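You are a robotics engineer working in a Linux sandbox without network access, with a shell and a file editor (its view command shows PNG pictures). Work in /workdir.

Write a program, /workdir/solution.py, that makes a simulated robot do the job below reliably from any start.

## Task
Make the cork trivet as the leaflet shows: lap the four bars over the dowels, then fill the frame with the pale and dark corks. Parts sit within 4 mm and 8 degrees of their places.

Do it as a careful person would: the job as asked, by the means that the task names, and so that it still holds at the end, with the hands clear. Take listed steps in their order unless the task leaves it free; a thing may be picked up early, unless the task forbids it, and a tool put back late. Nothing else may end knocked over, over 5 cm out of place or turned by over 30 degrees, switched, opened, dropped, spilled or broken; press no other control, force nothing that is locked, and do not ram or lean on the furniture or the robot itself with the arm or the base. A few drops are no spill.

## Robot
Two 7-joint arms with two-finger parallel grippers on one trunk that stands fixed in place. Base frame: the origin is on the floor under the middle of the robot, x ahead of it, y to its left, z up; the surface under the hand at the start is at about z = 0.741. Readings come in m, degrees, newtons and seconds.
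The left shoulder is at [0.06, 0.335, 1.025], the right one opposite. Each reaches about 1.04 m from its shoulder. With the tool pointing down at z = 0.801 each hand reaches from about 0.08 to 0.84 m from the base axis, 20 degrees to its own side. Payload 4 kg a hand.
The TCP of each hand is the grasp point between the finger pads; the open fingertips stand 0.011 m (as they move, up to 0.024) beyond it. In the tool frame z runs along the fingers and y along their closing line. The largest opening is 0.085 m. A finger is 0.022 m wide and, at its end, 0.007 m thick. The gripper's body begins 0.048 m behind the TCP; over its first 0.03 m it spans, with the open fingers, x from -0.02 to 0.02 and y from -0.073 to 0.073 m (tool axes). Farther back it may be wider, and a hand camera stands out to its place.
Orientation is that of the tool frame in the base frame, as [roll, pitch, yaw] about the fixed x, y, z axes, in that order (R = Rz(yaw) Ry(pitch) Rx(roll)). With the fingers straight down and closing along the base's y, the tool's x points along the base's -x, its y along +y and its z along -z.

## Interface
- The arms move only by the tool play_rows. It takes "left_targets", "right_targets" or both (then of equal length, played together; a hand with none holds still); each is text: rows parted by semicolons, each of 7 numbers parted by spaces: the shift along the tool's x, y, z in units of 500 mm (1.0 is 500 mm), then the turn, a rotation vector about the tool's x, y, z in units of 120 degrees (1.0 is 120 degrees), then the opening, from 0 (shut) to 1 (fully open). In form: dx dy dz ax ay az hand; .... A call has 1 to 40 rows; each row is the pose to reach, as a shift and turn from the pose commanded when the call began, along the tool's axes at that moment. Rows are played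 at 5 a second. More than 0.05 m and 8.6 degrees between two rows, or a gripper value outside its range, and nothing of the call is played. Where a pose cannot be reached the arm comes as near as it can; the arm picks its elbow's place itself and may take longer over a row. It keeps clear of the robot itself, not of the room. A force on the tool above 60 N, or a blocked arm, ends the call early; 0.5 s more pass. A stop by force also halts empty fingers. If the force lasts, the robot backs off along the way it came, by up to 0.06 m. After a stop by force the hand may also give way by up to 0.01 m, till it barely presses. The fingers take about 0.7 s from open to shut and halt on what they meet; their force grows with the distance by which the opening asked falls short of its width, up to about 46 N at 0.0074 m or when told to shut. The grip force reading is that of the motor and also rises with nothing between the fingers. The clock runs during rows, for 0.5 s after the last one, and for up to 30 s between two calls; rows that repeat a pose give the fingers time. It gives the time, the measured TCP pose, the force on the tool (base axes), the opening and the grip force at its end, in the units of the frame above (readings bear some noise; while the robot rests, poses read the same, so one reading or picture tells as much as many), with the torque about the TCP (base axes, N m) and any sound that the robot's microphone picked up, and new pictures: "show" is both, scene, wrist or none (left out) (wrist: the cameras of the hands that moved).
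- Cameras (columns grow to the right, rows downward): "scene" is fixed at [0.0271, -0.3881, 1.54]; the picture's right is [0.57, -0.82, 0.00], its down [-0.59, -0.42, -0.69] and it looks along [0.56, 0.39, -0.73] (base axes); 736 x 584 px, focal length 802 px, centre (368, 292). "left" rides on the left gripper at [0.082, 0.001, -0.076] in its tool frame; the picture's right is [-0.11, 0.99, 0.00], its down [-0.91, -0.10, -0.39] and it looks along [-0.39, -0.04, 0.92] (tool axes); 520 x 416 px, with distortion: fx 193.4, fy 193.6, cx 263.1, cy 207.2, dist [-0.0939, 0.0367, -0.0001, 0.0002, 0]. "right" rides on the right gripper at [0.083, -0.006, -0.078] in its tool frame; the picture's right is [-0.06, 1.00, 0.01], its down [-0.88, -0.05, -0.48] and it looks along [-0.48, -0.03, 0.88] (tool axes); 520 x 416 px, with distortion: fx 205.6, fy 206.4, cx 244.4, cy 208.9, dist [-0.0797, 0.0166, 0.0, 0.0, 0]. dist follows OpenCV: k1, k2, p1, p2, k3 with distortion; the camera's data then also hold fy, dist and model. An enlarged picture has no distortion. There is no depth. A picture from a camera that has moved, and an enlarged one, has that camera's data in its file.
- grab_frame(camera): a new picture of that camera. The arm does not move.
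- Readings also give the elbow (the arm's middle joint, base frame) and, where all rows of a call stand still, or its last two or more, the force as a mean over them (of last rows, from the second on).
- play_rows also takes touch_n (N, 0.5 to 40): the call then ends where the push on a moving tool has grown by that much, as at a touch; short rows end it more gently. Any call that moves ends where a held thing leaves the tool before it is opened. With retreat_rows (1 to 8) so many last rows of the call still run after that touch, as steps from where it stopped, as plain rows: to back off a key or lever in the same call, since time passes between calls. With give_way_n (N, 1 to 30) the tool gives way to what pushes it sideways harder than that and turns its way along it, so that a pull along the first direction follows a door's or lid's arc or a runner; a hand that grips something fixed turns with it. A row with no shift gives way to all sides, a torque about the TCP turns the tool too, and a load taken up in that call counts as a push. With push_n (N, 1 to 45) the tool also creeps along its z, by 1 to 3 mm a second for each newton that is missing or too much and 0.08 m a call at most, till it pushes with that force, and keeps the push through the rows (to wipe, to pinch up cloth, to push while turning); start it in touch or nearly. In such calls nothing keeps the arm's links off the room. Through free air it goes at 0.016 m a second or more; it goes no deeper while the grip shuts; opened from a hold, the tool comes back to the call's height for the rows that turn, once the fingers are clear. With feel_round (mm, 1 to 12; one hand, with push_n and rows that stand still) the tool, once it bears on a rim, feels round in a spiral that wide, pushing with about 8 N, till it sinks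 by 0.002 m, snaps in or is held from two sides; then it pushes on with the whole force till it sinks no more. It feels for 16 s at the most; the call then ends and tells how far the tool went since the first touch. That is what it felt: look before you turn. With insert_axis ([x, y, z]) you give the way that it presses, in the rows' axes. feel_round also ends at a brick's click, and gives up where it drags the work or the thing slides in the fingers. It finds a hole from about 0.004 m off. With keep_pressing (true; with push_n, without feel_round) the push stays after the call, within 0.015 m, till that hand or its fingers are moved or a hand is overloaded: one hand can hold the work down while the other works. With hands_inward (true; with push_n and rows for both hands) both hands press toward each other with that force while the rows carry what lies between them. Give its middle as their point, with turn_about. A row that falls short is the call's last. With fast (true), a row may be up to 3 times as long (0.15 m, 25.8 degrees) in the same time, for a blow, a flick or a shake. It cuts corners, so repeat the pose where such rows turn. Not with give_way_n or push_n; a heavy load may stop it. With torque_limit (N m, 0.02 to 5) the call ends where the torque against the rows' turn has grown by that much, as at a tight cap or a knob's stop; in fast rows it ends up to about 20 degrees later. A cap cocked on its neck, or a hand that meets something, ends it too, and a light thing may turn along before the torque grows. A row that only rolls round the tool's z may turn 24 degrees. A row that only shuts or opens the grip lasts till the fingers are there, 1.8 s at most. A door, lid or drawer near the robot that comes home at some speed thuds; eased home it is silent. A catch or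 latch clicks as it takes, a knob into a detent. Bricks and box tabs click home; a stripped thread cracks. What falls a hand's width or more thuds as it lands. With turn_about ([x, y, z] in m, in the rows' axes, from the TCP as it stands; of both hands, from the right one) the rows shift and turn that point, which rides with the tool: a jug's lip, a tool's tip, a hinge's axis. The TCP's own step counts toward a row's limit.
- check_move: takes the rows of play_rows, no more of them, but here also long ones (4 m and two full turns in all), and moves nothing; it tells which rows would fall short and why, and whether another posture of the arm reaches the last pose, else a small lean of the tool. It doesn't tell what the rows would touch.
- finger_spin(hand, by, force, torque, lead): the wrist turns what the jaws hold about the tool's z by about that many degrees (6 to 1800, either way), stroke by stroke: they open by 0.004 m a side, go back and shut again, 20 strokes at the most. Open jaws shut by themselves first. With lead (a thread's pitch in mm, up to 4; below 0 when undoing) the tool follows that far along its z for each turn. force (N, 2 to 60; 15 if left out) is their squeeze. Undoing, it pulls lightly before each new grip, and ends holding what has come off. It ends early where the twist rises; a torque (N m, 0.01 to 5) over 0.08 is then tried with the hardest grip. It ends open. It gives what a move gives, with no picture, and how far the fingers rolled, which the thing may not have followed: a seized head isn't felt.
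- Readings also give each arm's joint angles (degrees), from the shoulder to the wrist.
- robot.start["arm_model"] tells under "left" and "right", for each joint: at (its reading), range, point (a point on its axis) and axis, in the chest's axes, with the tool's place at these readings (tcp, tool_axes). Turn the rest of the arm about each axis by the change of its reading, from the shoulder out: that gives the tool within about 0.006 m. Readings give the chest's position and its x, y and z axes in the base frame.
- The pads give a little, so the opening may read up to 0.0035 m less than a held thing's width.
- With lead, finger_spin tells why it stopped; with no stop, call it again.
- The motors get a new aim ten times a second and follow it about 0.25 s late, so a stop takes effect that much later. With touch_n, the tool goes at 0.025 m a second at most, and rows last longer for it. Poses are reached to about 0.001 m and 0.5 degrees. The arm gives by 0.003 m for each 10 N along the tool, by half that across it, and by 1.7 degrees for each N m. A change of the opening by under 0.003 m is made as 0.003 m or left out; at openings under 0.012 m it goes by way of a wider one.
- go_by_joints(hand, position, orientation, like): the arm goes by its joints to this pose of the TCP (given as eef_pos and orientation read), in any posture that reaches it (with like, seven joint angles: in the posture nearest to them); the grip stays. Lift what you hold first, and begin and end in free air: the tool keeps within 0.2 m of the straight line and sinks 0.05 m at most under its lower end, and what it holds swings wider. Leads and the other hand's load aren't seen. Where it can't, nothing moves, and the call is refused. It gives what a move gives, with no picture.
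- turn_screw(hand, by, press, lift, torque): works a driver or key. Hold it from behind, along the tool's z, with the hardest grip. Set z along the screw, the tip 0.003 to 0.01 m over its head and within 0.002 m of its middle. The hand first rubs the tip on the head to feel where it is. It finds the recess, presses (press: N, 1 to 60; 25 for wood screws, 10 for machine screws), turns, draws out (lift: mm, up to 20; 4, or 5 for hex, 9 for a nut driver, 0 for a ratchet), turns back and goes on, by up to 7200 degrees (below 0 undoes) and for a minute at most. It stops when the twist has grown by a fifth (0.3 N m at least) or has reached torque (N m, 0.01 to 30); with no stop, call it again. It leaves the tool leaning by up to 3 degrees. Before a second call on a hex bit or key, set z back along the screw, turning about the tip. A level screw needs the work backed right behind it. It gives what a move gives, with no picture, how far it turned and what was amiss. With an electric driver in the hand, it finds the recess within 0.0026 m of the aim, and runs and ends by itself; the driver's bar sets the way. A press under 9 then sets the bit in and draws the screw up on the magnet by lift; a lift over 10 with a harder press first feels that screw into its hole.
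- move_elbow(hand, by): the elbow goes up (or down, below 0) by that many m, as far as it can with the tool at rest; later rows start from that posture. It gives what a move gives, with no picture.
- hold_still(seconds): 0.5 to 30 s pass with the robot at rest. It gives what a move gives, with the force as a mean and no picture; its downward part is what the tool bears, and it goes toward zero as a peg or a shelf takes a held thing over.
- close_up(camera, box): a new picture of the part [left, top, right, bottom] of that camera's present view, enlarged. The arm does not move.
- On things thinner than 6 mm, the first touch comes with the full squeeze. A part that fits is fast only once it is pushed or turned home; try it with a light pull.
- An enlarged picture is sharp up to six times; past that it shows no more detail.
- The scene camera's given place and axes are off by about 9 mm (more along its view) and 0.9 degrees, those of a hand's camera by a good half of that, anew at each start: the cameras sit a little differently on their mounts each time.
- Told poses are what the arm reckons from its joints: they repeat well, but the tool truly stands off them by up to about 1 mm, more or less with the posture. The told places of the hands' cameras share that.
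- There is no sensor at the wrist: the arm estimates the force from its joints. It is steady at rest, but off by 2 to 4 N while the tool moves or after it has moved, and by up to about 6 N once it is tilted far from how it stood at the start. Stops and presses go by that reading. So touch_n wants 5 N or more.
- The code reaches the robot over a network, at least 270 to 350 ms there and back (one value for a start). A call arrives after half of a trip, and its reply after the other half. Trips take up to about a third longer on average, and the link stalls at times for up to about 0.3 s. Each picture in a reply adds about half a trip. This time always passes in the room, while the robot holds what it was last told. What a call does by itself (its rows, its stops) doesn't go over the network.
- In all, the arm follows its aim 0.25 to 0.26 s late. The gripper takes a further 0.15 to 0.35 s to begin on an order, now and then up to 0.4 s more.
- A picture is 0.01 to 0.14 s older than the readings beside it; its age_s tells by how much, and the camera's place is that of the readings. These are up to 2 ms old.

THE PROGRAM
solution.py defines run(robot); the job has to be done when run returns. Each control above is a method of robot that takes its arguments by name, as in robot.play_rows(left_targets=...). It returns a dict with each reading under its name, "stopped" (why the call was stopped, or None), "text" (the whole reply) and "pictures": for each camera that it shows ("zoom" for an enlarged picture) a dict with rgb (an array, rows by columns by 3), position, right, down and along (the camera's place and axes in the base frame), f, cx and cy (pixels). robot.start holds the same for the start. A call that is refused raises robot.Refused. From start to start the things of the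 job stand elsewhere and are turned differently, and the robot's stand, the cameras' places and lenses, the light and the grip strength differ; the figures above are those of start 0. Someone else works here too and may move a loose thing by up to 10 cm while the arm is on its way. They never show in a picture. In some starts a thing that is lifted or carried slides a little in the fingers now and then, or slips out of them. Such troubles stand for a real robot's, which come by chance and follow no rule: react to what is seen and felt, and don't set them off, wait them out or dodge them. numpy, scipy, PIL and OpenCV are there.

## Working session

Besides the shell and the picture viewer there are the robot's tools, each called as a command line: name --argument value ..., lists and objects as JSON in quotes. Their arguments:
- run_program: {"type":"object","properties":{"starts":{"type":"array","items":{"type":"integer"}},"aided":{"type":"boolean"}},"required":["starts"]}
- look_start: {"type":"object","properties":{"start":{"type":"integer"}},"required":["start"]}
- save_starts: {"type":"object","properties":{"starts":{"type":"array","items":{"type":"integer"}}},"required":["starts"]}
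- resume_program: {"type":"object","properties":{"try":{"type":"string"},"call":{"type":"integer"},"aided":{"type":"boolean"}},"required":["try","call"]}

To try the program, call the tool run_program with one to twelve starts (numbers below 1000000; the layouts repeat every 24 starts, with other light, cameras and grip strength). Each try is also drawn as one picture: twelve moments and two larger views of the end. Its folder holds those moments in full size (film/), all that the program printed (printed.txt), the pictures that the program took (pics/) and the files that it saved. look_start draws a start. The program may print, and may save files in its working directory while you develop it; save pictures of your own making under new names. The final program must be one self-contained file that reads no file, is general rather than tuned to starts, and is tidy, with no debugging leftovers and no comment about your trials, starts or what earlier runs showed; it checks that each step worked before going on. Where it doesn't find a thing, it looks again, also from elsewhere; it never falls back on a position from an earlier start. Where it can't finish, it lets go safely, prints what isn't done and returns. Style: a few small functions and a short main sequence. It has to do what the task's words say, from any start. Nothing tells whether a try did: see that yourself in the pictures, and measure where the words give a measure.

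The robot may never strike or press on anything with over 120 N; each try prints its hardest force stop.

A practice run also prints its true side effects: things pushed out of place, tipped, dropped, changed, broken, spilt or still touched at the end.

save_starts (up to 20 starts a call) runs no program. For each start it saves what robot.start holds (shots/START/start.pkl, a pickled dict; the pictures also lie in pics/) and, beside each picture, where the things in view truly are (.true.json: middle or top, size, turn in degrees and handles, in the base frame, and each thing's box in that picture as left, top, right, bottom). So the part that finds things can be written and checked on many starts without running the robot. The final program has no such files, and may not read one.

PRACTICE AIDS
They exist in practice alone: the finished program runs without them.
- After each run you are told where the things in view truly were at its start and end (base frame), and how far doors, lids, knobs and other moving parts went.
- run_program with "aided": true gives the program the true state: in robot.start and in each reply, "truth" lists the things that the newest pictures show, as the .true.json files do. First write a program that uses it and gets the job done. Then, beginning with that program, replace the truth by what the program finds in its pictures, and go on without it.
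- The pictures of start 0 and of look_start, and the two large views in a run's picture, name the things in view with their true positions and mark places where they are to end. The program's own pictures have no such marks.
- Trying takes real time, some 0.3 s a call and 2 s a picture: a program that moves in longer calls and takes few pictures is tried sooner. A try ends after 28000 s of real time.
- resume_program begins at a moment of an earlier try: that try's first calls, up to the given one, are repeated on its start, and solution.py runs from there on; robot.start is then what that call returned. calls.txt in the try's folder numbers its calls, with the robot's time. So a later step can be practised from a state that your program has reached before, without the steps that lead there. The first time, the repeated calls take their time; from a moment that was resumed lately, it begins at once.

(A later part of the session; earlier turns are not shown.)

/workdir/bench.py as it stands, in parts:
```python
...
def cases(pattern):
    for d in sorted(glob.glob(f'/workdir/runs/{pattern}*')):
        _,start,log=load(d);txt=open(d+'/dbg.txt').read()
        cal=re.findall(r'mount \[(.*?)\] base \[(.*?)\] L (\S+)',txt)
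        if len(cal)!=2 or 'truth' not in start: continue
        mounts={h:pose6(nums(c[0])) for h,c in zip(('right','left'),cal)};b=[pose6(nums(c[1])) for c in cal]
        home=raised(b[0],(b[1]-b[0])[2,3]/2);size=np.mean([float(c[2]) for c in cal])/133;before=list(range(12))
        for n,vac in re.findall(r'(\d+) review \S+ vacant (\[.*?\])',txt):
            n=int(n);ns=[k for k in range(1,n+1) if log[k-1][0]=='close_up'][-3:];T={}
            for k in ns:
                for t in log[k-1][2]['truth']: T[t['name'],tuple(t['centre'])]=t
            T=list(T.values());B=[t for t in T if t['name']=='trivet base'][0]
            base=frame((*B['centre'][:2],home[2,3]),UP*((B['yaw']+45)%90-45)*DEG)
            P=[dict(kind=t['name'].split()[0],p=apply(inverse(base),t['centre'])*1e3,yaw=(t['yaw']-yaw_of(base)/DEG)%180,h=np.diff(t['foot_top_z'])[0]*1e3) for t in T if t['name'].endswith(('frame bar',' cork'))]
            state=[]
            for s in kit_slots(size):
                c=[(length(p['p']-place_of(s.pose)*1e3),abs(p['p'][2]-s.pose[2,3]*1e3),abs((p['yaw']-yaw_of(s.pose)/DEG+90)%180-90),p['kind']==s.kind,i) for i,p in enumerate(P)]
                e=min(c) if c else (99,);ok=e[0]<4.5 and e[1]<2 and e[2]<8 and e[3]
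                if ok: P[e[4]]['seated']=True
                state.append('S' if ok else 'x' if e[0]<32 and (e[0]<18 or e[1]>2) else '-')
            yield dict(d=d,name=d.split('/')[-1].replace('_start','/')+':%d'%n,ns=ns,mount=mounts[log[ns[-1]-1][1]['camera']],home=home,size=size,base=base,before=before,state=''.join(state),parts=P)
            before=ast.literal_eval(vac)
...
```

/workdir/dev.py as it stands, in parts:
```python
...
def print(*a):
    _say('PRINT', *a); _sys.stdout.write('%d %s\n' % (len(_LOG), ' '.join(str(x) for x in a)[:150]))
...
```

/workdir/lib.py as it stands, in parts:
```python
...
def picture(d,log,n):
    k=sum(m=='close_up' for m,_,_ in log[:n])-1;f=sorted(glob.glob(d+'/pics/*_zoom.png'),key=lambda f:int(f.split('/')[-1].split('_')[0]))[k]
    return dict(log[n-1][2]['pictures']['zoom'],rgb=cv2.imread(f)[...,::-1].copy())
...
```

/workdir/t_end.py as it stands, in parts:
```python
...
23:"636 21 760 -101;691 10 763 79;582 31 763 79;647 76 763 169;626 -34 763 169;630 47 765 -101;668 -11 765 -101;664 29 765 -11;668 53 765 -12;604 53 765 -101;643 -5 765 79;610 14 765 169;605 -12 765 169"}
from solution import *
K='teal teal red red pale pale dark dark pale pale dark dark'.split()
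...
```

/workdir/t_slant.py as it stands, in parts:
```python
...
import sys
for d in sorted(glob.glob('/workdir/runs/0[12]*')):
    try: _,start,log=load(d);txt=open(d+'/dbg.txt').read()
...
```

```bash
cd /workdir && cat > show2.py <<'E'
import sys,glob,cv2,numpy as np
rows=[]
for a in sys.argv[1:]:
    r,ns=a.split(':');d='/workdir/runs/'+r
    c=[int(l.split()[0]) for l in open(d+'/calls.txt') if l.strip().endswith('close_up')]
    f=sorted(glob.glob(d+'/pics/*_zoom.png'),key=lambda f:int(f.split('/')[-1].split('_')[0]));row=[]
    for n in map(int,ns.split(',')):
        k=int(np.argmin(np.abs(np.array(c)-n)));im=cv2.imread(f[k]);z=min(370/im.shape[1],290/im.shape[0]);im=cv2.resize(im,None,fx=z,fy=z)
        o=np.zeros((292,372,3),'u1');o[:im.shape[0],:im.shape[1]]=im;cv2.putText(o,f'{r[9:]}:{c[k]}',(2,16),0,.6,(255,255,255),2);row.append(o)
    rows.append(np.hstack(row))
cv2.imwrite('/workdir/tmp/m1.png',np.vstack(rows))
E
python show2.py 029_start12:218,222,224,231 029_start18:196,198,208,212 029_start20:60,64,82,85 029_start21:114,118,135,138
```

```text
(no output)
```

View /workdir/tmp/m1.png

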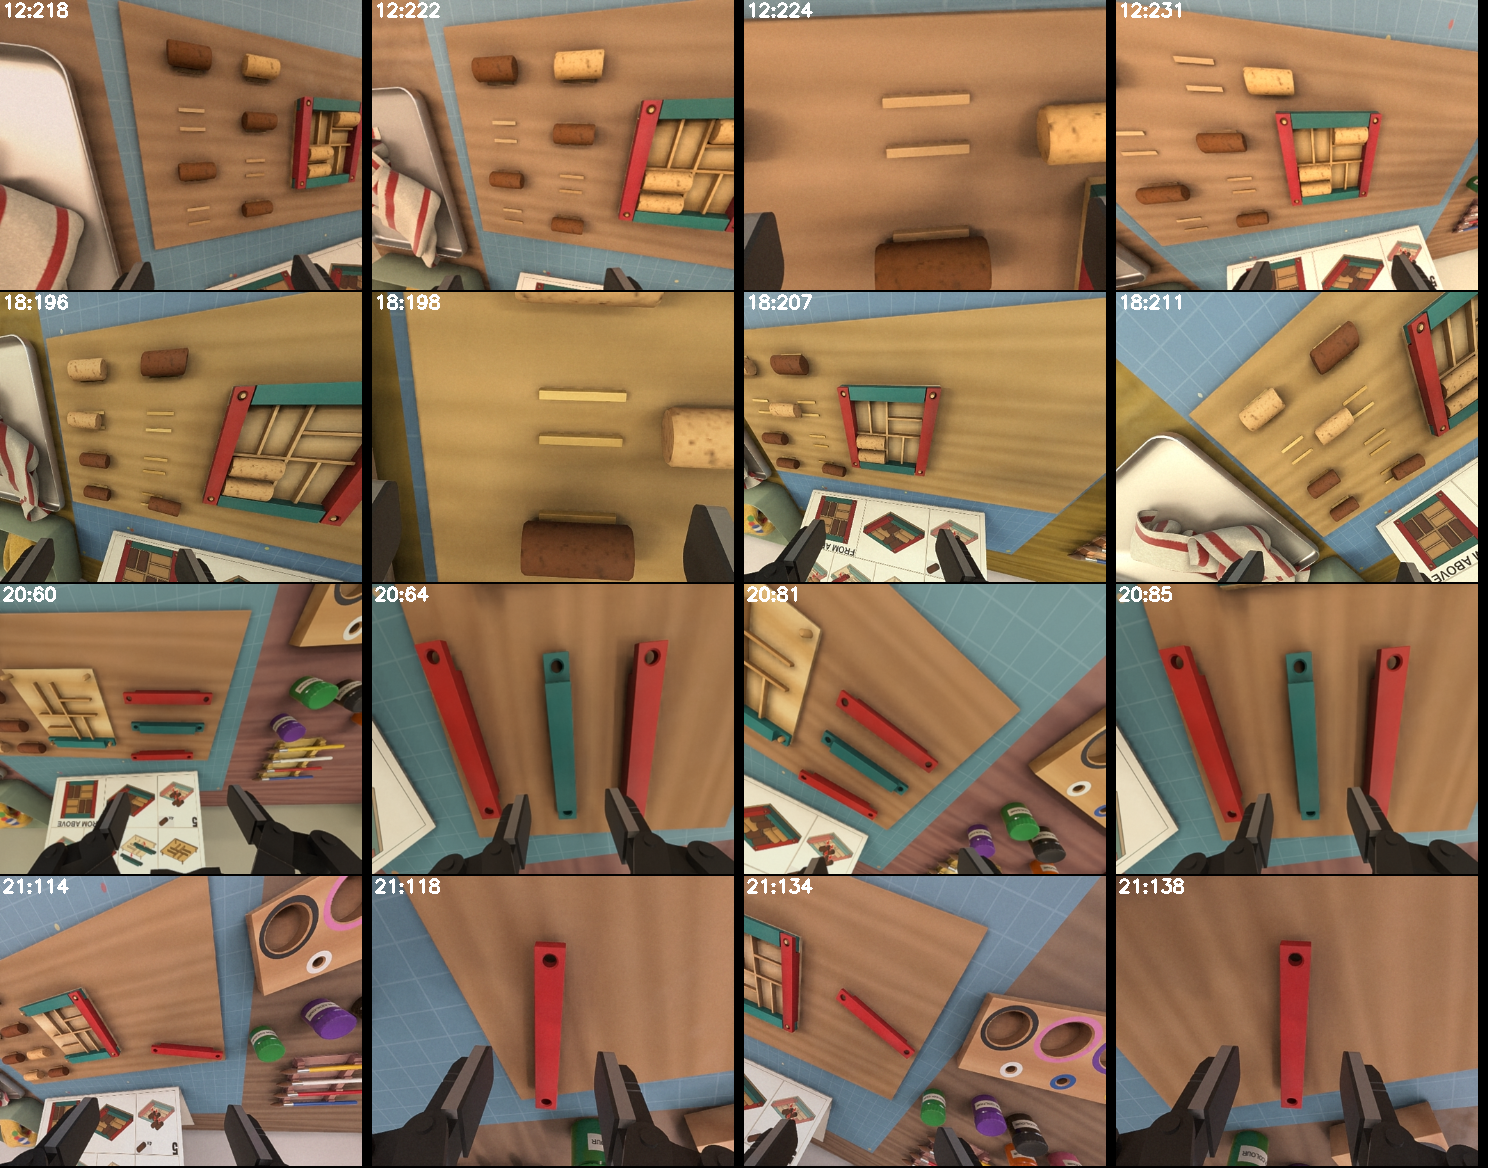

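run_program --starts '[50004,61213,72422,83631,94840,106049,217266,328483,439700,550917,662134,773351]' --aided false

```text
start 50004: the program ran to its end; ended at 859 s after 364 calls; force stops 0; side effects: none; picture: runs/030_start50004/film.png
truly, at the start (base frame, m): trivet base middle [0.592, 0.043, 0.752], turned -90.0 degrees; teal frame bar middle [0.495, 0.243, 0.749], turned 83.0 degrees; teal frame bar middle [0.61, 0.23, 0.749], turned -84.0 degrees; red frame bar middle [0.558, 0.246, 0.749], turned -77.0 degrees; red frame bar middle [0.676, 0.245, 0.749], turned 83.0 degrees; pale cork middle [0.5, -0.083, 0.752], turned -90.0 degrees; pale cork middle [0.559, -0.17, 0.752], turned -90.0 degrees; dark cork middle [0.68, -0.085, 0.752], turned -90.0 degrees; dark cork middle [0.619, -0.171, 0.752], turned -90.0 degrees; pale cork middle [0.62, -0.084, 0.752], turned -90.0 degrees; pale cork middle [0.679, -0.171, 0.752], turned -90.0 degrees; dark cork middle [0.56, -0.084, 0.752], turned -90.0 degrees; dark cork middle [0.499, -0.17, 0.752], turned -90.0 degrees; project board middle [0.592, 0.043, 0.74], turned -90.0 degrees; green poster colour jar middle [0.67, 0.384, 0.757], turned -108.0 degrees; towel middle [0.677, -0.37, 0.76], its own corners [[0.557, -0.375, 0.74], [0.651, -0.416, 0.74], [0.801, -0.325, 0.738], [0.726, -0.409, 0.766]], 18% lying open
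truly, at the end (base frame, m): trivet base middle [0.592, 0.042, 0.752], turned -90.0 degrees; teal frame bar middle [0.648, 0.041, 0.755], turned 90.0 degrees; teal frame bar middle [0.536, 0.041, 0.755], turned -90.0 degrees; red frame bar middle [0.592, 0.097, 0.755], turned -180.0 degrees; red frame bar middle [0.592, -0.014, 0.755], turned 0.0 degrees; pale cork middle [0.554, 0.066, 0.758], turned -89.0 degrees; pale cork middle [0.58, 0.066, 0.758], turned -90.0 degrees; dark cork middle [0.617, 0.053, 0.758], turned -180.0 degrees; dark cork middle [0.568, 0.029, 0.758], turned -180.0 degrees; pale cork middle [0.605, 0.018, 0.758], turned -90.0 degrees; pale cork middle [0.63, 0.017, 0.757], turned -90.0 degrees; dark cork middle [0.617, 0.079, 0.757], turned -180.0 degrees; dark cork middle [0.568, 0.004, 0.757], turned -180.0 degrees; paint caddy middle [0.511, 0.46, 0.748], turned -54.0 degrees; black poster colour jar middle [0.63, 0.479, 0.757], turned -96.0 degrees; steel tray middle [0.648, -0.392, 0.746], turned -89.0 degrees
the teal part is not where I saw it
The trivet is complete.

start 61213: the program ran to its end; ended at 870 s after 367 calls; force stops 0; side effects: none; picture: runs/030_start61213/film.png
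truly, at the start (base frame, m): trivet base middle [0.707, 0.036, 0.75], turned -99.0 degrees; teal frame bar middle [0.646, 0.214, 0.746], turned -99.0 degrees; teal frame bar middle [0.76, 0.196, 0.746], turned -99.0 degrees; red frame bar middle [0.703, 0.205, 0.746], turned -99.0 degrees; red frame bar middle [0.828, 0.174, 0.746], turned 84.0 degrees; pale cork middle [0.604, -0.07, 0.75], turned -99.0 degrees; pale cork middle [0.649, -0.158, 0.75], turned 81.0 degrees; dark cork middle [0.775, -0.095, 0.75], turned 81.0 degrees; dark cork middle [0.706, -0.167, 0.75], turned 81.0 degrees; pale cork middle [0.718, -0.087, 0.75], turned -99.0 degrees; pale cork middle [0.592, -0.15, 0.75], turned 81.0 degrees; dark cork middle [0.661, -0.078, 0.75], turned -99.0 degrees; dark cork middle [0.763, -0.176, 0.75], turned 81.0 degrees; project board middle [0.707, 0.036, 0.737], turned -99.0 degrees; paint caddy middle [0.705, 0.456, 0.745], turned -85.0 degrees
truly, at the end (base frame, m): trivet base middle [0.707, 0.037, 0.75], turned -99.0 degrees; teal frame bar middle [0.767, 0.028, 0.753], turned -99.0 degrees; teal frame bar middle [0.647, 0.046, 0.753], turned -99.0 degrees; red frame bar middle [0.716, 0.097, 0.753], turned 171.0 degrees; red frame bar middle [0.698, -0.024, 0.753], turned -9.0 degrees; pale cork middle [0.698, 0.064, 0.756], turned -99.0 degrees; pale cork middle [0.744, 0.004, 0.756], turned 81.0 degrees; dark cork middle [0.679, 0.028, 0.756], turned -9.0 degrees; dark cork middle [0.739, 0.073, 0.756], turned -10.0 degrees; pale cork middle [0.671, 0.07, 0.756], turned -99.0 degrees; pale cork middle [0.717, 0.009, 0.756], turned 81.0 degrees; dark cork middle [0.736, 0.047, 0.756], turned 171.0 degrees; dark cork middle [0.675,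 0.0, 0.756], turned -9.0 degrees; steel tray middle [0.676, -0.41, 0.742], turned -100.0 degrees; towel middle [0.708, -0.39, 0.757], its own corners [[0.58, -0.377, 0.737], [0.683, -0.426, 0.737], [0.831, -0.358, 0.755], [0.767, -0.426, 0.767]], 20% lying open; paint caddy middle [0.705, 0.456, 0.745], turned -85.0 degrees
The trivet is complete.

start 72422: the program ran to its end; ended at 815 s after 351 calls; force stops 0; side effects: none; picture: runs/030_start72422/film.png
truly, at the start (base frame, m): trivet base middle [0.662, 0.107, 0.764], turned -82.0 degrees; teal frame bar middle [0.554, 0.26, 0.761], turned -82.0 degrees; teal frame bar middle [0.683, 0.269, 0.761], turned 105.0 degrees; red frame bar middle [0.61, 0.268, 0.761], turned -82.0 degrees; red frame bar middle [0.723, 0.295, 0.761], turned -84.0 degrees; pale cork middle [0.595, -0.023, 0.764], turned -82.0 degrees; pale cork middle [0.763, 0.002, 0.764], turned -82.0 degrees; dark cork middle [0.662, -0.095, 0.764], turned -82.0 degrees; dark cork middle [0.775, -0.078, 0.764], turned -82.0 degrees; pale cork middle [0.707, -0.006, 0.764], turned 98.0 degrees; pale cork middle [0.719, -0.086, 0.764], turned -82.0 degrees; dark cork middle [0.651, -0.015, 0.764], turned -82.0 degrees; dark cork middle [0.606, -0.103, 0.764], turned -82.0 degrees; project board middle [0.662, 0.107, 0.751], turned -82.0 degrees; green poster colour jar middle [0.632, 0.431, 0.771], turned -74.0 degrees; paint caddy middle [0.445, 0.508, 0.76], turned -71.0 degrees
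truly, at the end (base frame, m): trivet base middle [0.663, 0.106, 0.764], turned -82.0 degrees; teal frame bar middle [0.725, 0.115, 0.767], turned -82.0 degrees; teal frame bar middle [0.601, 0.097, 0.767], turned 98.0 degrees; red frame bar middle [0.654, 0.168, 0.767], turned -172.0 degrees; red frame bar middle [0.672, 0.044, 0.767], turned -172.0 degrees; pale cork middle [0.68, 0.081, 0.77], turned -82.0 degrees; pale cork middle [0.645, 0.132, 0.77], turned -82.0 degrees; dark cork middle [0.642, 0.06, 0.77], turned -172.0 degrees; dark cork middle [0.637, 0.089, 0.77], turned -173.0 degrees; pale cork middle [0.619, 0.128, 0.77], turned 98.0 degrees; pale cork middle [0.708, 0.084, 0.77], turned -83.0 degrees; dark cork middle [0.688, 0.124, 0.77], turned 8.0 degrees; dark cork middle [0.684, 0.152, 0.77], turned 8.0 degrees; paint caddy middle [0.445, 0.508, 0.76], turned -71.0 degrees; green poster colour jar middle [0.632, 0.431, 0.771], turned -74.0 degrees; black poster colour jar middle [0.587, 0.569, 0.771], turned -92.0 degrees
The trivet is complete.

start 83631: the program ran to its end; ended at 820 s after 369 calls; force stops 0; side effects: none; picture: runs/030_start83631/film.png
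truly, at the start (base frame, m): trivet base middle [0.647, -0.032, 0.762], turned -94.0 degrees; teal frame bar middle [0.575, 0.151, 0.759], turned -94.0 degrees; teal frame bar middle [0.692, 0.142, 0.759], turned -71.0 degrees; red frame bar middle [0.631, 0.148, 0.759], turned -94.0 degrees; red frame bar middle [0.738, 0.124, 0.759], turned 95.0 degrees; pale cork middle [0.556, -0.155, 0.762], turned 85.0 degrees; pale cork middle [0.661, -0.248, 0.762], turned -94.0 degrees; dark cork middle [0.72, -0.192, 0.762], turned 83.0 degrees; dark cork middle [0.606, -0.245, 0.762], turned -94.0 degrees; pale cork middle [0.667, -0.161, 0.762], turned -94.0 degrees; pale cork middle [0.717, -0.252, 0.762], turned 88.0 degrees; dark cork middle [0.611, -0.158, 0.762], turned -94.0 degrees; dark cork middle [0.55, -0.241, 0.762], turned -94.0 degrees; project board middle [0.647, -0.032, 0.75], turned -94.0 degrees; paint caddy middle [0.575, 0.419, 0.76], turned -80.0 degrees; green poster colour jar middle [0.702, 0.32, 0.77], turned -71.0 degrees
truly, at the end (base frame, m): trivet base middle [0.647, -0.032, 0.762], turned -93.0 degrees; teal frame bar middle [0.593, -0.03, 0.765], turned -93.0 degrees; teal frame bar middle [0.702, -0.035, 0.765], turned -93.0 degrees; red frame bar middle [0.651, 0.022, 0.765], turned 177.0 degrees; red frame bar middle [0.645, -0.087, 0.765], turned -3.0 degrees; pale cork middle [0.658, -0.056, 0.767], turned 87.0 degrees; pale cork middle [0.683, -0.058, 0.767], turned -93.0 degrees; dark cork middle [0.673, 0.003, 0.767], turned -3.0 degrees; dark cork middle [0.622, -0.042, 0.767], turned 177.0 degrees; pale cork middle [0.637, -0.008, 0.767], turned -93.0 degrees; pale cork middle [0.613, -0.006, 0.767], turned 87.0 degrees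; dark cork middle [0.672, -0.022, 0.768], turned 177.0 degrees; dark cork middle [0.621, -0.068, 0.767], turned 177.0 degrees; paint caddy middle [0.575, 0.419, 0.76], turned -80.0 degrees; towel middle [0.62, -0.443, 0.773], its own corners [[0.499, -0.433, 0.751], [0.592, -0.488, 0.751], [0.747, -0.401, 0.75], [0.669, -0.482, 0.788]], 18% lying open; steel tray middle [0.595, -0.46, 0.756], turned -97.0 degrees
the right arm stopped in row 9 (right hand): the held thing left the tool; the commanded pose is now the measured one
The trivet is complete.

start 94840: the program ran to its end; ended at 832 s after 347 calls; force stops 0; side effects: none; picture: runs/030_start94840/film.png
truly, at the start (base frame, m): trivet base middle [0.621, 0.062, 0.759], turned -90.0 degrees; teal frame bar middle [0.531, 0.231, 0.756], turned -90.0 degrees; teal frame bar middle [0.65, 0.232, 0.756], turned -90.0 degrees; red frame bar middle [0.59, 0.231, 0.756], turned -90.0 degrees; red frame bar middle [0.702, 0.243, 0.756], turned -66.0 degrees; pale cork middle [0.532, -0.059, 0.759], turned -90.0 degrees; pale cork middle [0.592, -0.141, 0.759], turned -90.0 degrees; dark cork middle [0.711, -0.037, 0.759], turned 89.0 degrees; dark cork middle [0.632, -0.134, 0.759], turned 89.0 degrees; pale cork middle [0.65, -0.059, 0.759], turned -90.0 degrees; pale cork middle [0.71, -0.141, 0.759], turned -90.0 degrees; dark cork middle [0.591, -0.059, 0.759], turned -90.0 degrees; dark cork middle [0.532, -0.142, 0.759], turned -90.0 degrees; project board middle [0.621, 0.062, 0.747], turned -90.0 degrees
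truly, at the end (base frame, m): trivet base middle [0.623, 0.061, 0.759], turned -89.0 degrees; teal frame bar middle [0.677, 0.062, 0.762], turned -89.0 degrees; teal frame bar middle [0.568, 0.06, 0.762], turned -89.0 degrees; red frame bar middle [0.623, 0.116, 0.762], turned -179.0 degrees; red frame bar middle [0.624, 0.007, 0.762], turned -179.0 degrees; pale cork middle [0.611, 0.086, 0.764], turned -89.0 degrees; pale cork middle [0.66, 0.039, 0.764], turned -89.0 degrees; dark cork middle [0.6, 0.049, 0.764], turned 1.0 degrees; dark cork middle [0.647, 0.074, 0.764], turned 1.0 degrees; pale cork middle [0.635, 0.038, 0.764], turned -89.0 degrees; pale cork middle [0.586, 0.085, 0.764], turned -89.0 degrees; dark cork middle [0.6, 0.024, 0.764], turned -179.0 degrees; dark cork middle [0.646, 0.097, 0.764], turned -179.0 degrees; paint caddy middle [0.519, 0.495, 0.755], turned -76.0 degrees; green poster colour jar middle [0.636, 0.396, 0.765], turned -61.0 degrees; black poster colour jar middle [0.609, 0.547, 0.765], turned -65.0 degrees
The trivet is complete.

start 106049: the program ran to its end; ended at 787 s after 349 calls; force stops 0; side effects: none; picture: runs/030_start106049/film.png
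truly, at the start (base frame, m): trivet base middle [0.658, -0.025, 0.751], turned -93.0 degrees; teal frame bar middle [0.576, 0.16, 0.748], turned -93.0 degrees; teal frame bar middle [0.677, 0.157, 0.748], turned 69.0 degrees; red frame bar middle [0.635, 0.164, 0.748], turned 75.0 degrees; red frame bar middle [0.759, 0.164, 0.748], turned 99.0 degrees; pale cork middle [0.559, -0.149, 0.751], turned -93.0 degrees; pale cork middle [0.557, -0.237, 0.751], turned 87.0 degrees; dark cork middle [0.744, -0.158, 0.751], turned 87.0 degrees; dark cork middle [0.678, -0.243, 0.751], turned -93.0 degrees; pale cork middle [0.683, -0.155, 0.751], turned 87.0 degrees; pale cork middle [0.739, -0.246, 0.751], turned -93.0 degrees; dark cork middle [0.621, -0.152, 0.751], turned -93.0 degrees; dark cork middle [0.618, -0.24, 0.751], turned 87.0 degrees; project board middle [0.658, -0.025, 0.738], turned -93.0 degrees; towel middle [0.649, -0.446, 0.759], its own corners [[0.522, -0.445, 0.738], [0.626, -0.483, 0.738], [0.773, -0.425, 0.735], [0.714, -0.466, 0.78]], 18% lying open; green poster colour jar middle [0.681, 0.309, 0.757], turned -118.0 degrees
truly, at the end (base frame, m): trivet base middle [0.659, -0.026, 0.751], turned -92.0 degrees; teal frame bar middle [0.722, -0.028, 0.754], turned -92.0 degrees; teal frame bar middle [0.597, -0.023, 0.754], turned 87.0 degrees; red frame bar middle [0.657, -0.088, 0.754], turned -2.0 degrees; red frame bar middle [0.663, 0.037, 0.754], turned -2.0 degrees; pale cork middle [0.618, 0.004, 0.757], turned -93.0 degrees; pale cork middle [0.7, -0.055, 0.757], turned 87.0 degrees; dark cork middle [0.688, -0.014, 0.757], turned -2.0 degrees; dark cork middle [0.63, -0.065, 0.757], turned 177.0 degrees; pale cork middle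 [0.673, -0.053, 0.757], turned 88.0 degrees; pale cork middle [0.646, 0.003, 0.757], turned -92.0 degrees; dark cork middle [0.632, -0.039, 0.757], turned 178.0 degrees; dark cork middle [0.689, 0.015, 0.757], turned -2.0 degrees; paint caddy middle [0.527, 0.419, 0.746], turned -146.0 degrees; towel middle [0.649, -0.446, 0.759], its own corners [[0.522, -0.445, 0.738], [0.626, -0.483, 0.738], [0.773, -0.425, 0.735], [0.714, -0.466, 0.78]], 18% lying open; steel tray middle [0.618, -0.466, 0.744], turned -94.0 degrees
The trivet is complete.

start 217266: the program ran to its end; ended at 1103 s after 450 calls; force stops 0; side effects: none; picture: runs/030_start217266/film.png
truly, at the start (base frame, m): trivet base middle [0.627, 0.075, 0.766], turned -88.0 degrees; teal frame bar middle [0.544, 0.271, 0.763], turned 96.0 degrees; teal frame bar middle [0.637, 0.277, 0.763], turned 102.0 degrees; red frame bar middle [0.592, 0.29, 0.763], turned 91.0 degrees; red frame bar middle [0.699, 0.28, 0.763], turned -69.0 degrees; pale cork middle [0.604, -0.062, 0.766], turned -88.0 degrees; pale cork middle [0.607, -0.165, 0.766], turned 90.0 degrees; dark cork middle [0.719, -0.036, 0.766], turned 87.0 degrees; dark cork middle [0.664, -0.151, 0.766], turned -88.0 degrees; pale cork middle [0.661, -0.059, 0.766], turned 92.0 degrees; pale cork middle [0.549, -0.156, 0.766], turned 91.0 degrees; dark cork middle [0.545, -0.064, 0.766], turned -89.0 degrees; dark cork middle [0.723, -0.149, 0.766], turned -88.0 degrees; green poster colour jar middle [0.658, 0.425, 0.773], turned -60.0 degrees; project board middle [0.627, 0.075, 0.754], turned -88.0 degrees; paint caddy middle [0.515, 0.519, 0.763], turned -85.0 degrees
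truly, at the end (base frame, m): trivet base middle [0.629, 0.069, 0.766], turned -87.0 degrees; teal frame bar middle [0.572, 0.065, 0.769], turned 93.0 degrees; teal frame bar middle [0.686, 0.071, 0.769], turned 93.0 degrees; red frame bar middle [0.626, 0.125, 0.769], turned 3.0 degrees; red frame bar middle [0.632, 0.011, 0.769], turned -177.0 degrees; pale cork middle [0.615, 0.092, 0.772], turned -87.0 degrees; pale cork middle [0.644, 0.043, 0.772], turned 93.0 degrees; dark cork middle [0.604, 0.055, 0.772], turned 3.0 degrees; dark cork middle [0.654, 0.082, 0.772], turned -177.0 degrees; pale cork middle [0.591, 0.092, 0.772], turned 93.0 degrees; pale cork middle [0.669, 0.045, 0.772], turned 93.0 degrees; dark cork middle [0.653, 0.107, 0.772], turned -177.0 degrees; dark cork middle [0.606, 0.029, 0.772], turned -177.0 degrees; paint caddy middle [0.515, 0.519, 0.763], turned -85.0 degrees; green poster colour jar middle [0.658, 0.425, 0.773], turned -60.0 degrees; black poster colour jar middle [0.615, 0.534, 0.773], turned -91.0 degrees
the left arm stopped in row 9 (left hand): the held thing left the tool; the commanded pose is now the measured one
the left arm stopped in row 3 (left hand): the held thing left the tool; the commanded pose is now the measured one
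the right arm fell short
the right arm fell short
the right arm stopped in row 3 (right hand): the held thing left the tool; the commanded pose is now the measured one
The trivet is complete.

start 328483: the program ran to its end; ended at 786 s after 347 calls; force stops 0; side effects: none; picture: runs/030_start328483/film.png
truly, at the start (base frame, m): trivet base middle [0.615, 0.008, 0.763], turned -96.0 degrees; teal frame bar middle [0.532, 0.2, 0.76], turned -107.0 degrees; teal frame bar middle [0.665, 0.178, 0.76], turned -96.0 degrees; red frame bar middle [0.602, 0.185, 0.76], turned -96.0 degrees; red frame bar middle [0.737, 0.165, 0.76], turned -109.0 degrees; pale cork middle [0.504, -0.106, 0.763], turned -96.0 degrees; pale cork middle [0.559, -0.197, 0.763], turned -96.0 degrees; dark cork middle [0.695, -0.127, 0.763], turned -96.0 degrees; dark cork middle [0.623, -0.204, 0.763], turned -96.0 degrees; pale cork middle [0.632, -0.12, 0.763], turned -96.0 degrees; pale cork middle [0.686, -0.211, 0.763], turned -96.0 degrees; dark cork middle [0.568, -0.113, 0.763], turned -96.0 degrees; dark cork middle [0.495, -0.19, 0.763], turned -96.0 degrees; towel middle [0.681, -0.403, 0.771], its own corners [[0.56, -0.405, 0.751], [0.647, -0.456, 0.751], [0.795, -0.348, 0.767], [0.72, -0.437, 0.794]], 19% lying open; steel tray middle [0.652, -0.426, 0.756], turned -90.0 degrees; project board middle [0.615, 0.008, 0.75], turned -96.0 degrees
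truly, at the end (base frame, m): trivet base middle [0.616, 0.006, 0.763], turned -96.0 degrees; teal frame bar middle [0.675, 0.0, 0.766], turned -96.0 degrees; teal frame bar middle [0.556, 0.013, 0.766], turned -96.0 degrees; red frame bar middle [0.622, 0.066, 0.766], turned 174.0 degrees; red frame bar middle [0.61, -0.053, 0.766], turned 174.0 degrees; pale cork middle [0.606, 0.034, 0.769], turned -96.0 degrees; pale cork middle [0.653, -0.024, 0.769], turned -96.0 degrees; dark cork middle [0.589, -0.003, 0.769], turned 174.0 degrees; dark cork middle [0.646, 0.044, 0.769], turned 174.0 degrees; pale cork middle [0.58, 0.037, 0.769], turned -96.0 degrees; pale cork middle [0.625, -0.021, 0.769], turned -96.0 degrees; dark cork middle [0.585, -0.029, 0.769], turned 174.0 degrees; dark cork middle [0.644, 0.017, 0.769], turned 174.0 degrees; paint caddy middle [0.504, 0.465, 0.759], turned -110.0 degrees; purple poster colour jar middle [0.659, 0.402, 0.77], turned -98.0 degrees; black poster colour jar middle [0.648, 0.474, 0.77], turned -94.0 degrees
The trivet is complete.

start 439700: the program ran to its end; ended at 782 s after 347 calls; force stops 0; side effects: none; picture: runs/030_start439700/film.png
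truly, at the start (base frame, m): trivet base middle [0.608, 0.07, 0.756], turned -94.0 degrees; teal frame bar middle [0.535, 0.254, 0.753], turned -94.0 degrees; teal frame bar middle [0.649, 0.246, 0.753], turned -94.0 degrees; red frame bar middle [0.592, 0.25, 0.753], turned -94.0 degrees; red frame bar middle [0.72, 0.229, 0.753], turned -90.0 degrees; pale cork middle [0.515, -0.051, 0.756], turned -94.0 degrees; pale cork middle [0.622, -0.145, 0.756], turned -94.0 degrees; dark cork middle [0.685, -0.062, 0.756], turned 86.0 degrees; dark cork middle [0.566, -0.141, 0.756], turned -94.0 degrees; pale cork middle [0.509, -0.137, 0.756], turned 86.0 degrees; pale cork middle [0.679, -0.149, 0.756], turned 86.0 degrees; dark cork middle [0.571, -0.055, 0.756], turned 86.0 degrees; dark cork middle [0.628, -0.058, 0.756], turned 86.0 degrees; towel middle [0.676, -0.329, 0.764], its own corners [[0.558, -0.345, 0.744], [0.613, -0.382, 0.744], [0.779, -0.263, 0.753], [0.729, -0.32, 0.783]], 19% lying open; project board middle [0.608, 0.07, 0.744], turned -94.0 degrees
truly, at the end (base frame, m): trivet base middle [0.608, 0.07, 0.756], turned -94.0 degrees; teal frame bar middle [0.669, 0.066, 0.76], turned -94.0 degrees; teal frame bar middle [0.547, 0.075, 0.76], turned -94.0 degrees; red frame bar middle [0.613, 0.132, 0.76], turned 176.0 degrees; red frame bar middle [0.604, 0.009, 0.76], turned 176.0 degrees; pale cork middle [0.62, 0.044, 0.762], turned -94.0 degrees; pale cork middle [0.568, 0.1, 0.763], turned -94.0 degrees; dark cork middle [0.637, 0.108, 0.762], turned -4.0 degrees; dark cork middle [0.635, 0.081, 0.763], turned 176.0 degrees; pale cork middle [0.648, 0.041, 0.763], turned 86.0 degrees; pale cork middle [0.597, 0.099, 0.762], turned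 86.0 degrees; dark cork middle [0.58, 0.058, 0.763], turned -4.0 degrees; dark cork middle [0.578, 0.033, 0.762], turned -4.0 degrees; green poster colour jar middle [0.594, 0.459, 0.762], turned -86.0 degrees; paint caddy middle [0.503, 0.533, 0.752], turned -92.0 degrees; black poster colour jar middle [0.602, 0.52, 0.762], turned -66.0 degrees
The trivet is complete.

start 550917: the program ran to its end; ended at 825 s after 356 calls; force stops 0; side effects: none; picture: runs/030_start550917/film.png
truly, at the start (base frame, m): trivet base middle [0.679, 0.037, 0.765], turned -72.0 degrees; teal frame bar middle [0.544, 0.167, 0.762], turned -72.0 degrees; teal frame bar middle [0.657, 0.203, 0.762], turned -72.0 degrees; red frame bar middle [0.6, 0.185, 0.762], turned -72.0 degrees; red frame bar middle [0.701, 0.241, 0.762], turned -91.0 degrees; pale cork middle [0.629, -0.102, 0.765], turned -72.0 degrees; pale cork middle [0.71, -0.161, 0.765], turned -72.0 degrees; dark cork middle [0.798, -0.048, 0.765], turned -72.0 degrees; dark cork middle [0.767, -0.142, 0.765], turned 107.0 degrees; pale cork middle [0.742, -0.066, 0.765], turned -72.0 degrees; pale cork middle [0.823, -0.125, 0.765], turned -72.0 degrees; dark cork middle [0.685, -0.084, 0.765], turned -72.0 degrees; dark cork middle [0.654, -0.178, 0.765], turned 106.0 degrees; paint caddy middle [0.488, 0.425, 0.762], turned -61.0 degrees; green poster colour jar middle [0.663, 0.36, 0.773], turned -69.0 degrees; purple poster colour jar middle [0.616, 0.416, 0.773], turned -70.0 degrees
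truly, at the end (base frame, m): trivet base middle [0.681, 0.033, 0.765], turned -72.0 degrees; teal frame bar middle [0.628, 0.016, 0.768], turned -72.0 degrees; teal frame bar middle [0.734, 0.051, 0.768], turned -72.0 degrees; red frame bar middle [0.664, 0.087, 0.768], turned -162.0 degrees; red frame bar middle [0.698, -0.019, 0.768], turned -162.0 degrees; pale cork middle [0.724, 0.021, 0.771], turned -72.0 degrees; pale cork middle [0.639, 0.045, 0.77], turned 108.0 degrees; dark cork middle [0.662, 0.014, 0.77], turned -162.0 degrees; dark cork middle [0.668, -0.009, 0.77], turned -161.0 degrees; pale cork middle [0.7, 0.014, 0.771], turned -73.0 degrees; pale cork middle [0.661, 0.053, 0.771], turned 108.0 degrees; dark cork middle [0.693, 0.075, 0.771], turned 18.0 degrees; dark cork middle [0.702, 0.053, 0.771], turned -162.0 degrees; paint caddy middle [0.488, 0.425, 0.762], turned -61.0 degrees; purple poster colour jar middle [0.616, 0.416, 0.773], turned -70.0 degrees; black poster colour jar middle [0.602, 0.475, 0.773], turned -76.0 degrees
The trivet is complete.

start 662134: the program ran to its end; ended at 770 s after 347 calls; force stops 0; side effects: none; picture: runs/030_start662134/film.png
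truly, at the start (base frame, m): trivet base middle [0.592, 0.081, 0.764], turned -89.0 degrees; teal frame bar middle [0.499, 0.264, 0.76], turned 64.0 degrees; teal frame bar middle [0.62, 0.266, 0.76], turned -89.0 degrees; red frame bar middle [0.56, 0.265, 0.76], turned -89.0 degrees; red frame bar middle [0.667, 0.27, 0.76], turned 92.0 degrees; pale cork middle [0.504, -0.052, 0.763], turned -89.0 degrees; pale cork middle [0.565, -0.141, 0.763], turned 91.0 degrees; dark cork middle [0.624, -0.05, 0.763], turned 91.0 degrees; dark cork middle [0.685, -0.139, 0.763], turned 91.0 degrees; pale cork middle [0.684, -0.05, 0.763], turned 91.0 degrees; pale cork middle [0.625, -0.128, 0.764], turned 87.0 degrees; dark cork middle [0.564, -0.051, 0.763], turned 91.0 degrees; dark cork middle [0.505, -0.141, 0.763], turned 90.0 degrees; project board middle [0.592, 0.081, 0.75], turned -89.0 degrees; green poster colour jar middle [0.643, 0.418, 0.77], turned -77.0 degrees; purple poster colour jar middle [0.652, 0.485, 0.77], turned -79.0 degrees
truly, at the end (base frame, m): trivet base middle [0.593, 0.079, 0.764], turned -90.0 degrees; teal frame bar middle [0.654, 0.08, 0.767], turned 91.0 degrees; teal frame bar middle [0.531, 0.078, 0.767], turned -89.0 degrees; red frame bar middle [0.592, 0.141, 0.767], turned -179.0 degrees; red frame bar middle [0.593, 0.017, 0.767], turned 0.0 degrees; pale cork middle [0.607, 0.053, 0.77], turned -89.0 degrees; pale cork middle [0.552, 0.106, 0.77], turned 91.0 degrees; dark cork middle [0.619, 0.093, 0.77], turned 0.0 degrees; dark cork middle [0.566, 0.037, 0.77], turned 0.0 degrees; pale cork middle [0.634, 0.052, 0.77], turned 91.0 degrees; pale cork middle [0.578, 0.107, 0.77], turned 90.0 degrees; dark cork middle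 [0.566, 0.066, 0.77], turned 0.0 degrees; dark cork middle [0.62, 0.12, 0.77], turned 0.0 degrees; paint caddy middle [0.512, 0.551, 0.759], turned -89.0 degrees; green poster colour jar middle [0.643, 0.418, 0.77], turned -77.0 degrees; purple poster colour jar middle [0.652, 0.485, 0.77], turned -79.0 degrees
The trivet is complete.

start 773351: the program ran to its end; ended at 765 s after 347 calls; force stops 0; side effects: none; picture: runs/030_start773351/film.png
truly, at the start (base frame, m): trivet base middle [0.635, 0.021, 0.76], turned -101.0 degrees; teal frame bar middle [0.564, 0.2, 0.757], turned 78.0 degrees; teal frame bar middle [0.701, 0.194, 0.757], turned 77.0 degrees; red frame bar middle [0.629, 0.213, 0.757], turned -75.0 degrees; red frame bar middle [0.756, 0.161, 0.757], turned -131.0 degrees; pale cork middle [0.525, -0.085, 0.76], turned -101.0 degrees; pale cork middle [0.503, -0.188, 0.76], turned -111.0 degrees; dark cork middle [0.696, -0.119, 0.76], turned 79.0 degrees; dark cork middle [0.623, -0.191, 0.76], turned 79.0 degrees; pale cork middle [0.639, -0.107, 0.76], turned -101.0 degrees; pale cork middle [0.68, -0.202, 0.76], turned 79.0 degrees; dark cork middle [0.582, -0.096, 0.76], turned -101.0 degrees; dark cork middle [0.565, -0.179, 0.76], turned -101.0 degrees; towel middle [0.663, -0.405, 0.769], its own corners [[0.532, -0.402, 0.748], [0.631, -0.455, 0.748], [0.775, -0.361, 0.769], [0.7, -0.439, 0.805]], 20% lying open; steel tray middle [0.635, -0.427, 0.753], turned -93.0 degrees
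truly, at the end (base frame, m): trivet base middle [0.636, 0.019, 0.76], turned -101.0 degrees; teal frame bar middle [0.691, 0.008, 0.763], turned 79.0 degrees; teal frame bar middle [0.58, 0.03, 0.763], turned 79.0 degrees; red frame bar middle [0.647, 0.074, 0.763], turned 169.0 degrees; red frame bar middle [0.625, -0.036, 0.763], turned 169.0 degrees; pale cork middle [0.629, 0.045, 0.765], turned -101.0 degrees; pale cork middle [0.644, -0.007, 0.765], turned -101.0 degrees; dark cork middle [0.604, -0.012, 0.765], turned -11.0 degrees; dark cork middle [0.668, 0.051, 0.765], turned -11.0 degrees; pale cork middle [0.603, 0.052, 0.765], turned -101.0 degrees; pale cork middle [0.668, -0.012, 0.765], turned 79.0 degrees; dark cork middle [0.609, 0.013, 0.765], turned 169.0 degrees; dark cork middle [0.662, 0.026, 0.765], turned 169.0 degrees; paint caddy middle [0.533, 0.45, 0.757], turned -108.0 degrees; towel middle [0.663, -0.405, 0.769], its own corners [[0.532, -0.402, 0.748], [0.631, -0.455, 0.748], [0.775, -0.361, 0.769], [0.7, -0.439, 0.805]], 20% lying open; steel tray middle [0.635, -0.427, 0.753], turned -93.0 degrees
The trivet is complete.
```

```bash
cd /workdir; python - <<'E'
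s=open('t_end.py').read();a=s.index('D={');b=s.index('from solution')
D='''D={50004:"592 42 752 -90;648 41 755 90;536 41 755 -90;592 97 755 -180;592 -14 755 0;554 66 758 -89;580 66 758 -90;617 53 758 -180;568 29 758 -180;605 18 758 -90;630 17 757 -90;617 79 757 -180;568 4 757 -180",
61213:"707 37 750 -99;767 28 753 -99;647 46 753 -99;716 97 753 171;698 -24 753 -9;698 64 756 -99;744 4 756 81;679 28 756 -9;739 73 756 -10;671 70 756 -99;717 9 756 81;736 47 756 171;675 0 756 -9",
72422:"663 106 764 -82;725 115 767 -82;601 97 767 98;654 168 767 -172;672 44 767 -172;680 81 770 -82;645 132 770 -82;642 60 770 -172;637 89 770 -173;619 128 770 98;708 84 770 -83;688 124 770 8;684 152 770 8",
83631:"647 -32 762 -93;593 -30 765 -93;702 -35 765 -93;651 22 765 177;645 -87 765 -3;658 -56 767 87;683 -58 767 -93;673 3 767 -3;622 -42 767 177;637 -8 767 -93;613 -6 767 87;672 -22 768 177;621 -68 767 177",
94840:"623 61 759 -89;677 62 762 -89;568 60 762 -89;623 116 762 -179;624 7 762 -179;611 86 764 -89;660 39 764 -89;600 49 764 1;647 74 764 1;635 38 764 -89;586 85 764 -89;600 24 764 -179;646 97 764 -179",
106049:"659 -26 751 -92;722 -28 754 -92;597 -23 754 87;657 -88 754 -2;663 37 754 -2;618 4 757 -93;700 -55 757 87;688 -14 757 -2;630 -65 757 177;673 -53 757 88;646 3 757 -92;632 -39 757 178;689 15 757 -2",
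217266:"629 69 766 -87;572 65 769 93;686 71 769 93;626 125 769 3;632 11 769 -177;615 92 772 -87;644 43 772 93;604 55 772 3;654 82 772 -177;591 92 772 93;669 45 772 93;653 107 772 -177;606 29 772 -177",
328483:"616 6 763 -96;675 0 766 -96;556 13 766 -96;622 66 766 174;610 -53 766 174;606 34 769 -96;653 -24 769 -96;589 -3 769 174;646 44 769 174;580 37 769 -96;625 -21 769 -96;585 -29 769 174;644 17 769 174",
439700:"608 70 756 -94;669 66 760 -94;547 75 760 -94;613 132 760 176;604 9 760 176;620 44 762 -94;568 100 763 -94;637 108 762 -4;635 81 763 176;648 41 763 86;597 99 762 86;580 58 763 -4;578 33 762 -4",
550917:"681 33 765 -72;628 16 768 -72;734 51 768 -72;664 87 768 -162;698 -19 768 -162;724 21 771 -72;639 45 770 108;662 14 770 -162;668 -9 770 -161;700 14 771 -73;661 53 771 108;693 75 771 18;702 53 771 -162",
662134:"593 79 764 -90;654 80 767 91;531 78 767 -89;592 141 767 -179;593 17 767 0;607 53 770 -89;552 106 770 91;619 93 770 0;566 37 770 0;634 52 770 91;578 107 770 90;566 66 770 0;620 120 770 0",
773351:"636 19 760 -101;691 8 763 79;580 30 763 79;647 74 763 169;625 -36 763 169;629 45 765 -101;644 -7 765 -101;604 -12 765 -11;668 51 765 -11;603 52 765 -101;668 -12 765 79;609 13 765 169;662 26 765 169"}
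'''
exec(s[:a]+D+s[b:])
import re
for s in (50004,83631,217266):
    q=''.join(l.split()[-1][0] for l in open(f'runs/030_start{s}/calls.txt') if l[0].isdigit())
    print(s,' '.join(f'{m.start()+1}:{len(m.group())}{"g"*("g" in m.group())}' for m in re.finditer('[pg]{3,}',q)))
E
```

```text
50004 slots filled 12 worst 1.7 mm 1 deg
61213 slots filled 12 worst 1.9 mm 1 deg
72422 slots filled 12 worst 1.2 mm 1 deg
83631 slots filled 12 worst 1.5 mm 0 deg
94840 slots filled 12 worst 1.6 mm 0 deg
106049 slots filled 12 worst 2.0 mm 1 deg
217266 slots filled 12 worst 1.9 mm 0 deg
328483 slots filled 12 worst 1.9 mm 0 deg
439700 slots filled 12 worst 2.2 mm 0 deg
550917 slots filled 12 worst 1.7 mm 1 deg
662134 slots filled 12 worst 1.5 mm 1 deg
773351 slots filled 12 worst 1.6 mm 0 deg
50004 1:3 38:4 55:5 65:4 82:5 92:4 109:5 119:4 136:5 146:4 164:5 172:5 190:5 198:5 216:5 224:5 242:5 250:5 268:5 276:5 294:5 302:5 320:5 328:5 346:5 354:5
83631 1:3 38:5 48:4 65:5 75:4 92:5 102:4 119:5 129:4 147:5 155:5 173:5 181:5 199:5 207:5 225:5 233:5 251:5 259:5 277:5 285:5 303:5 311:5 329:9 351:5 359:5
217266 1:3 38:5 48:4 65:9 81:9 98:11 117:16g 146:5 156:4 173:5 183:4 200:5 210:4 228:5 236:5 254:5 262:5 280:5 288:5 306:9 328:5 336:5 354:5 362:5 380:5 388:5 406:5 414:5 432:5 440:5
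```

View /workdir/runs/030_start217266/film.png

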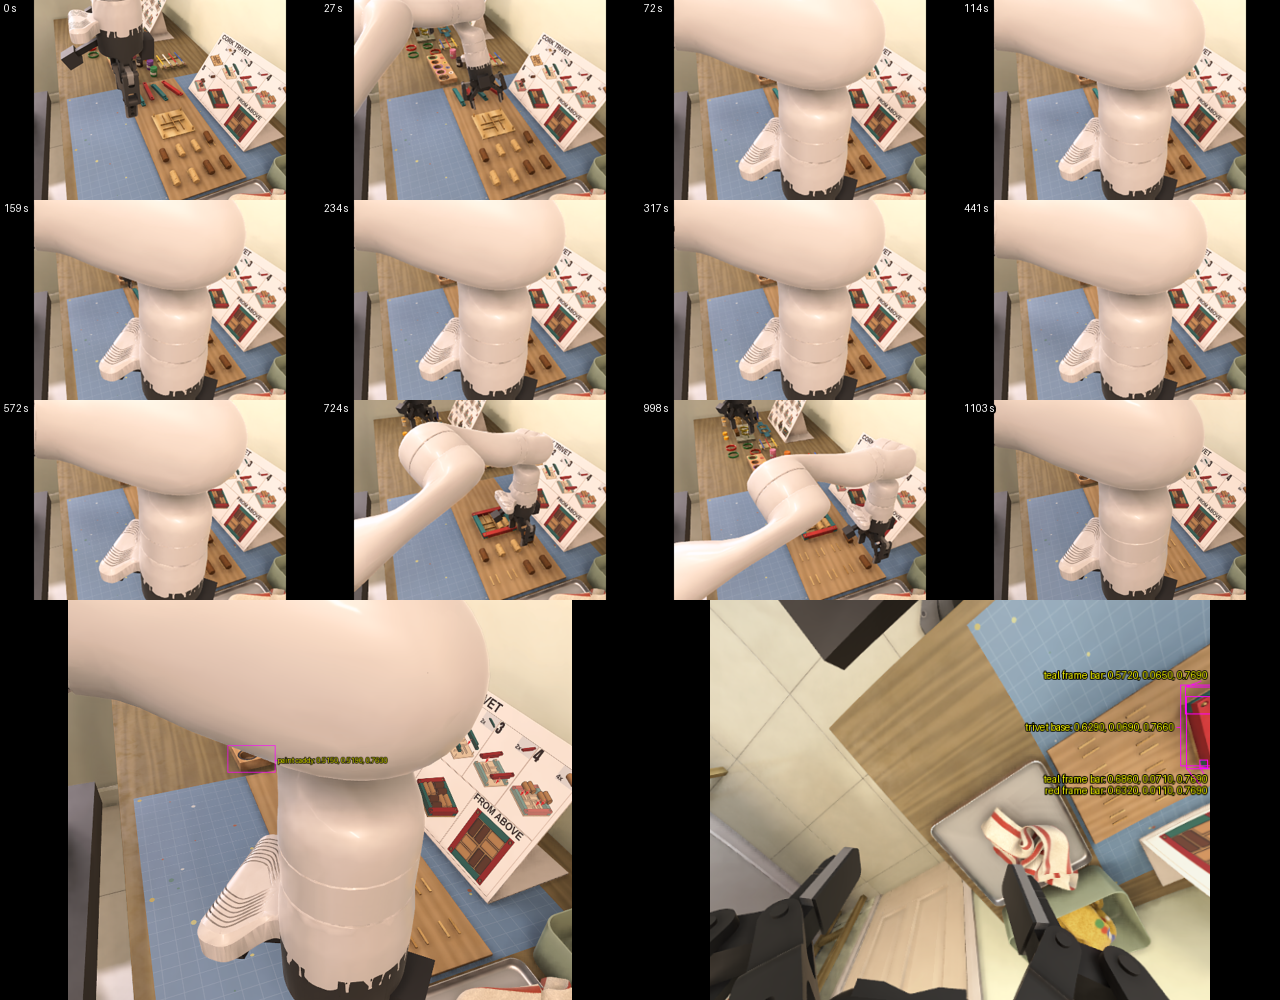

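```bash
cd /workdir && python show2.py 030_start217266:64,76,80,92 030_start217266:97,111,116,135 030_start217266:141,145,155,448 030_start83631:328,340,350,367; sed -n 113,134p runs/030_start217266/calls.txt | tr '\n' ';'
```

```text
113 299.3 s close_up;114 316.8 s play_rows;115 320.7 s play_rows;116 321.1 s close_up;117 323.6 s play_rows;118 328.0 s play_rows;119 330.3 s play_rows;120 332.1 s play_rows;121 333.5 s play_rows;122 336.4 s play_rows;123 340.9 s play_rows;124 343.1 s play_rows;125 348.5 s play_rows;126 352.1 s play_rows;127 354.6 s play_rows;128 355.8 s play_rows;129 357.3 s play_rows;130 358.6 s play_rows;131 365.4 s go_by_joints;132 368.1 s play_rows;133 368.4 s close_up;134 370.8 s play_rows;
```

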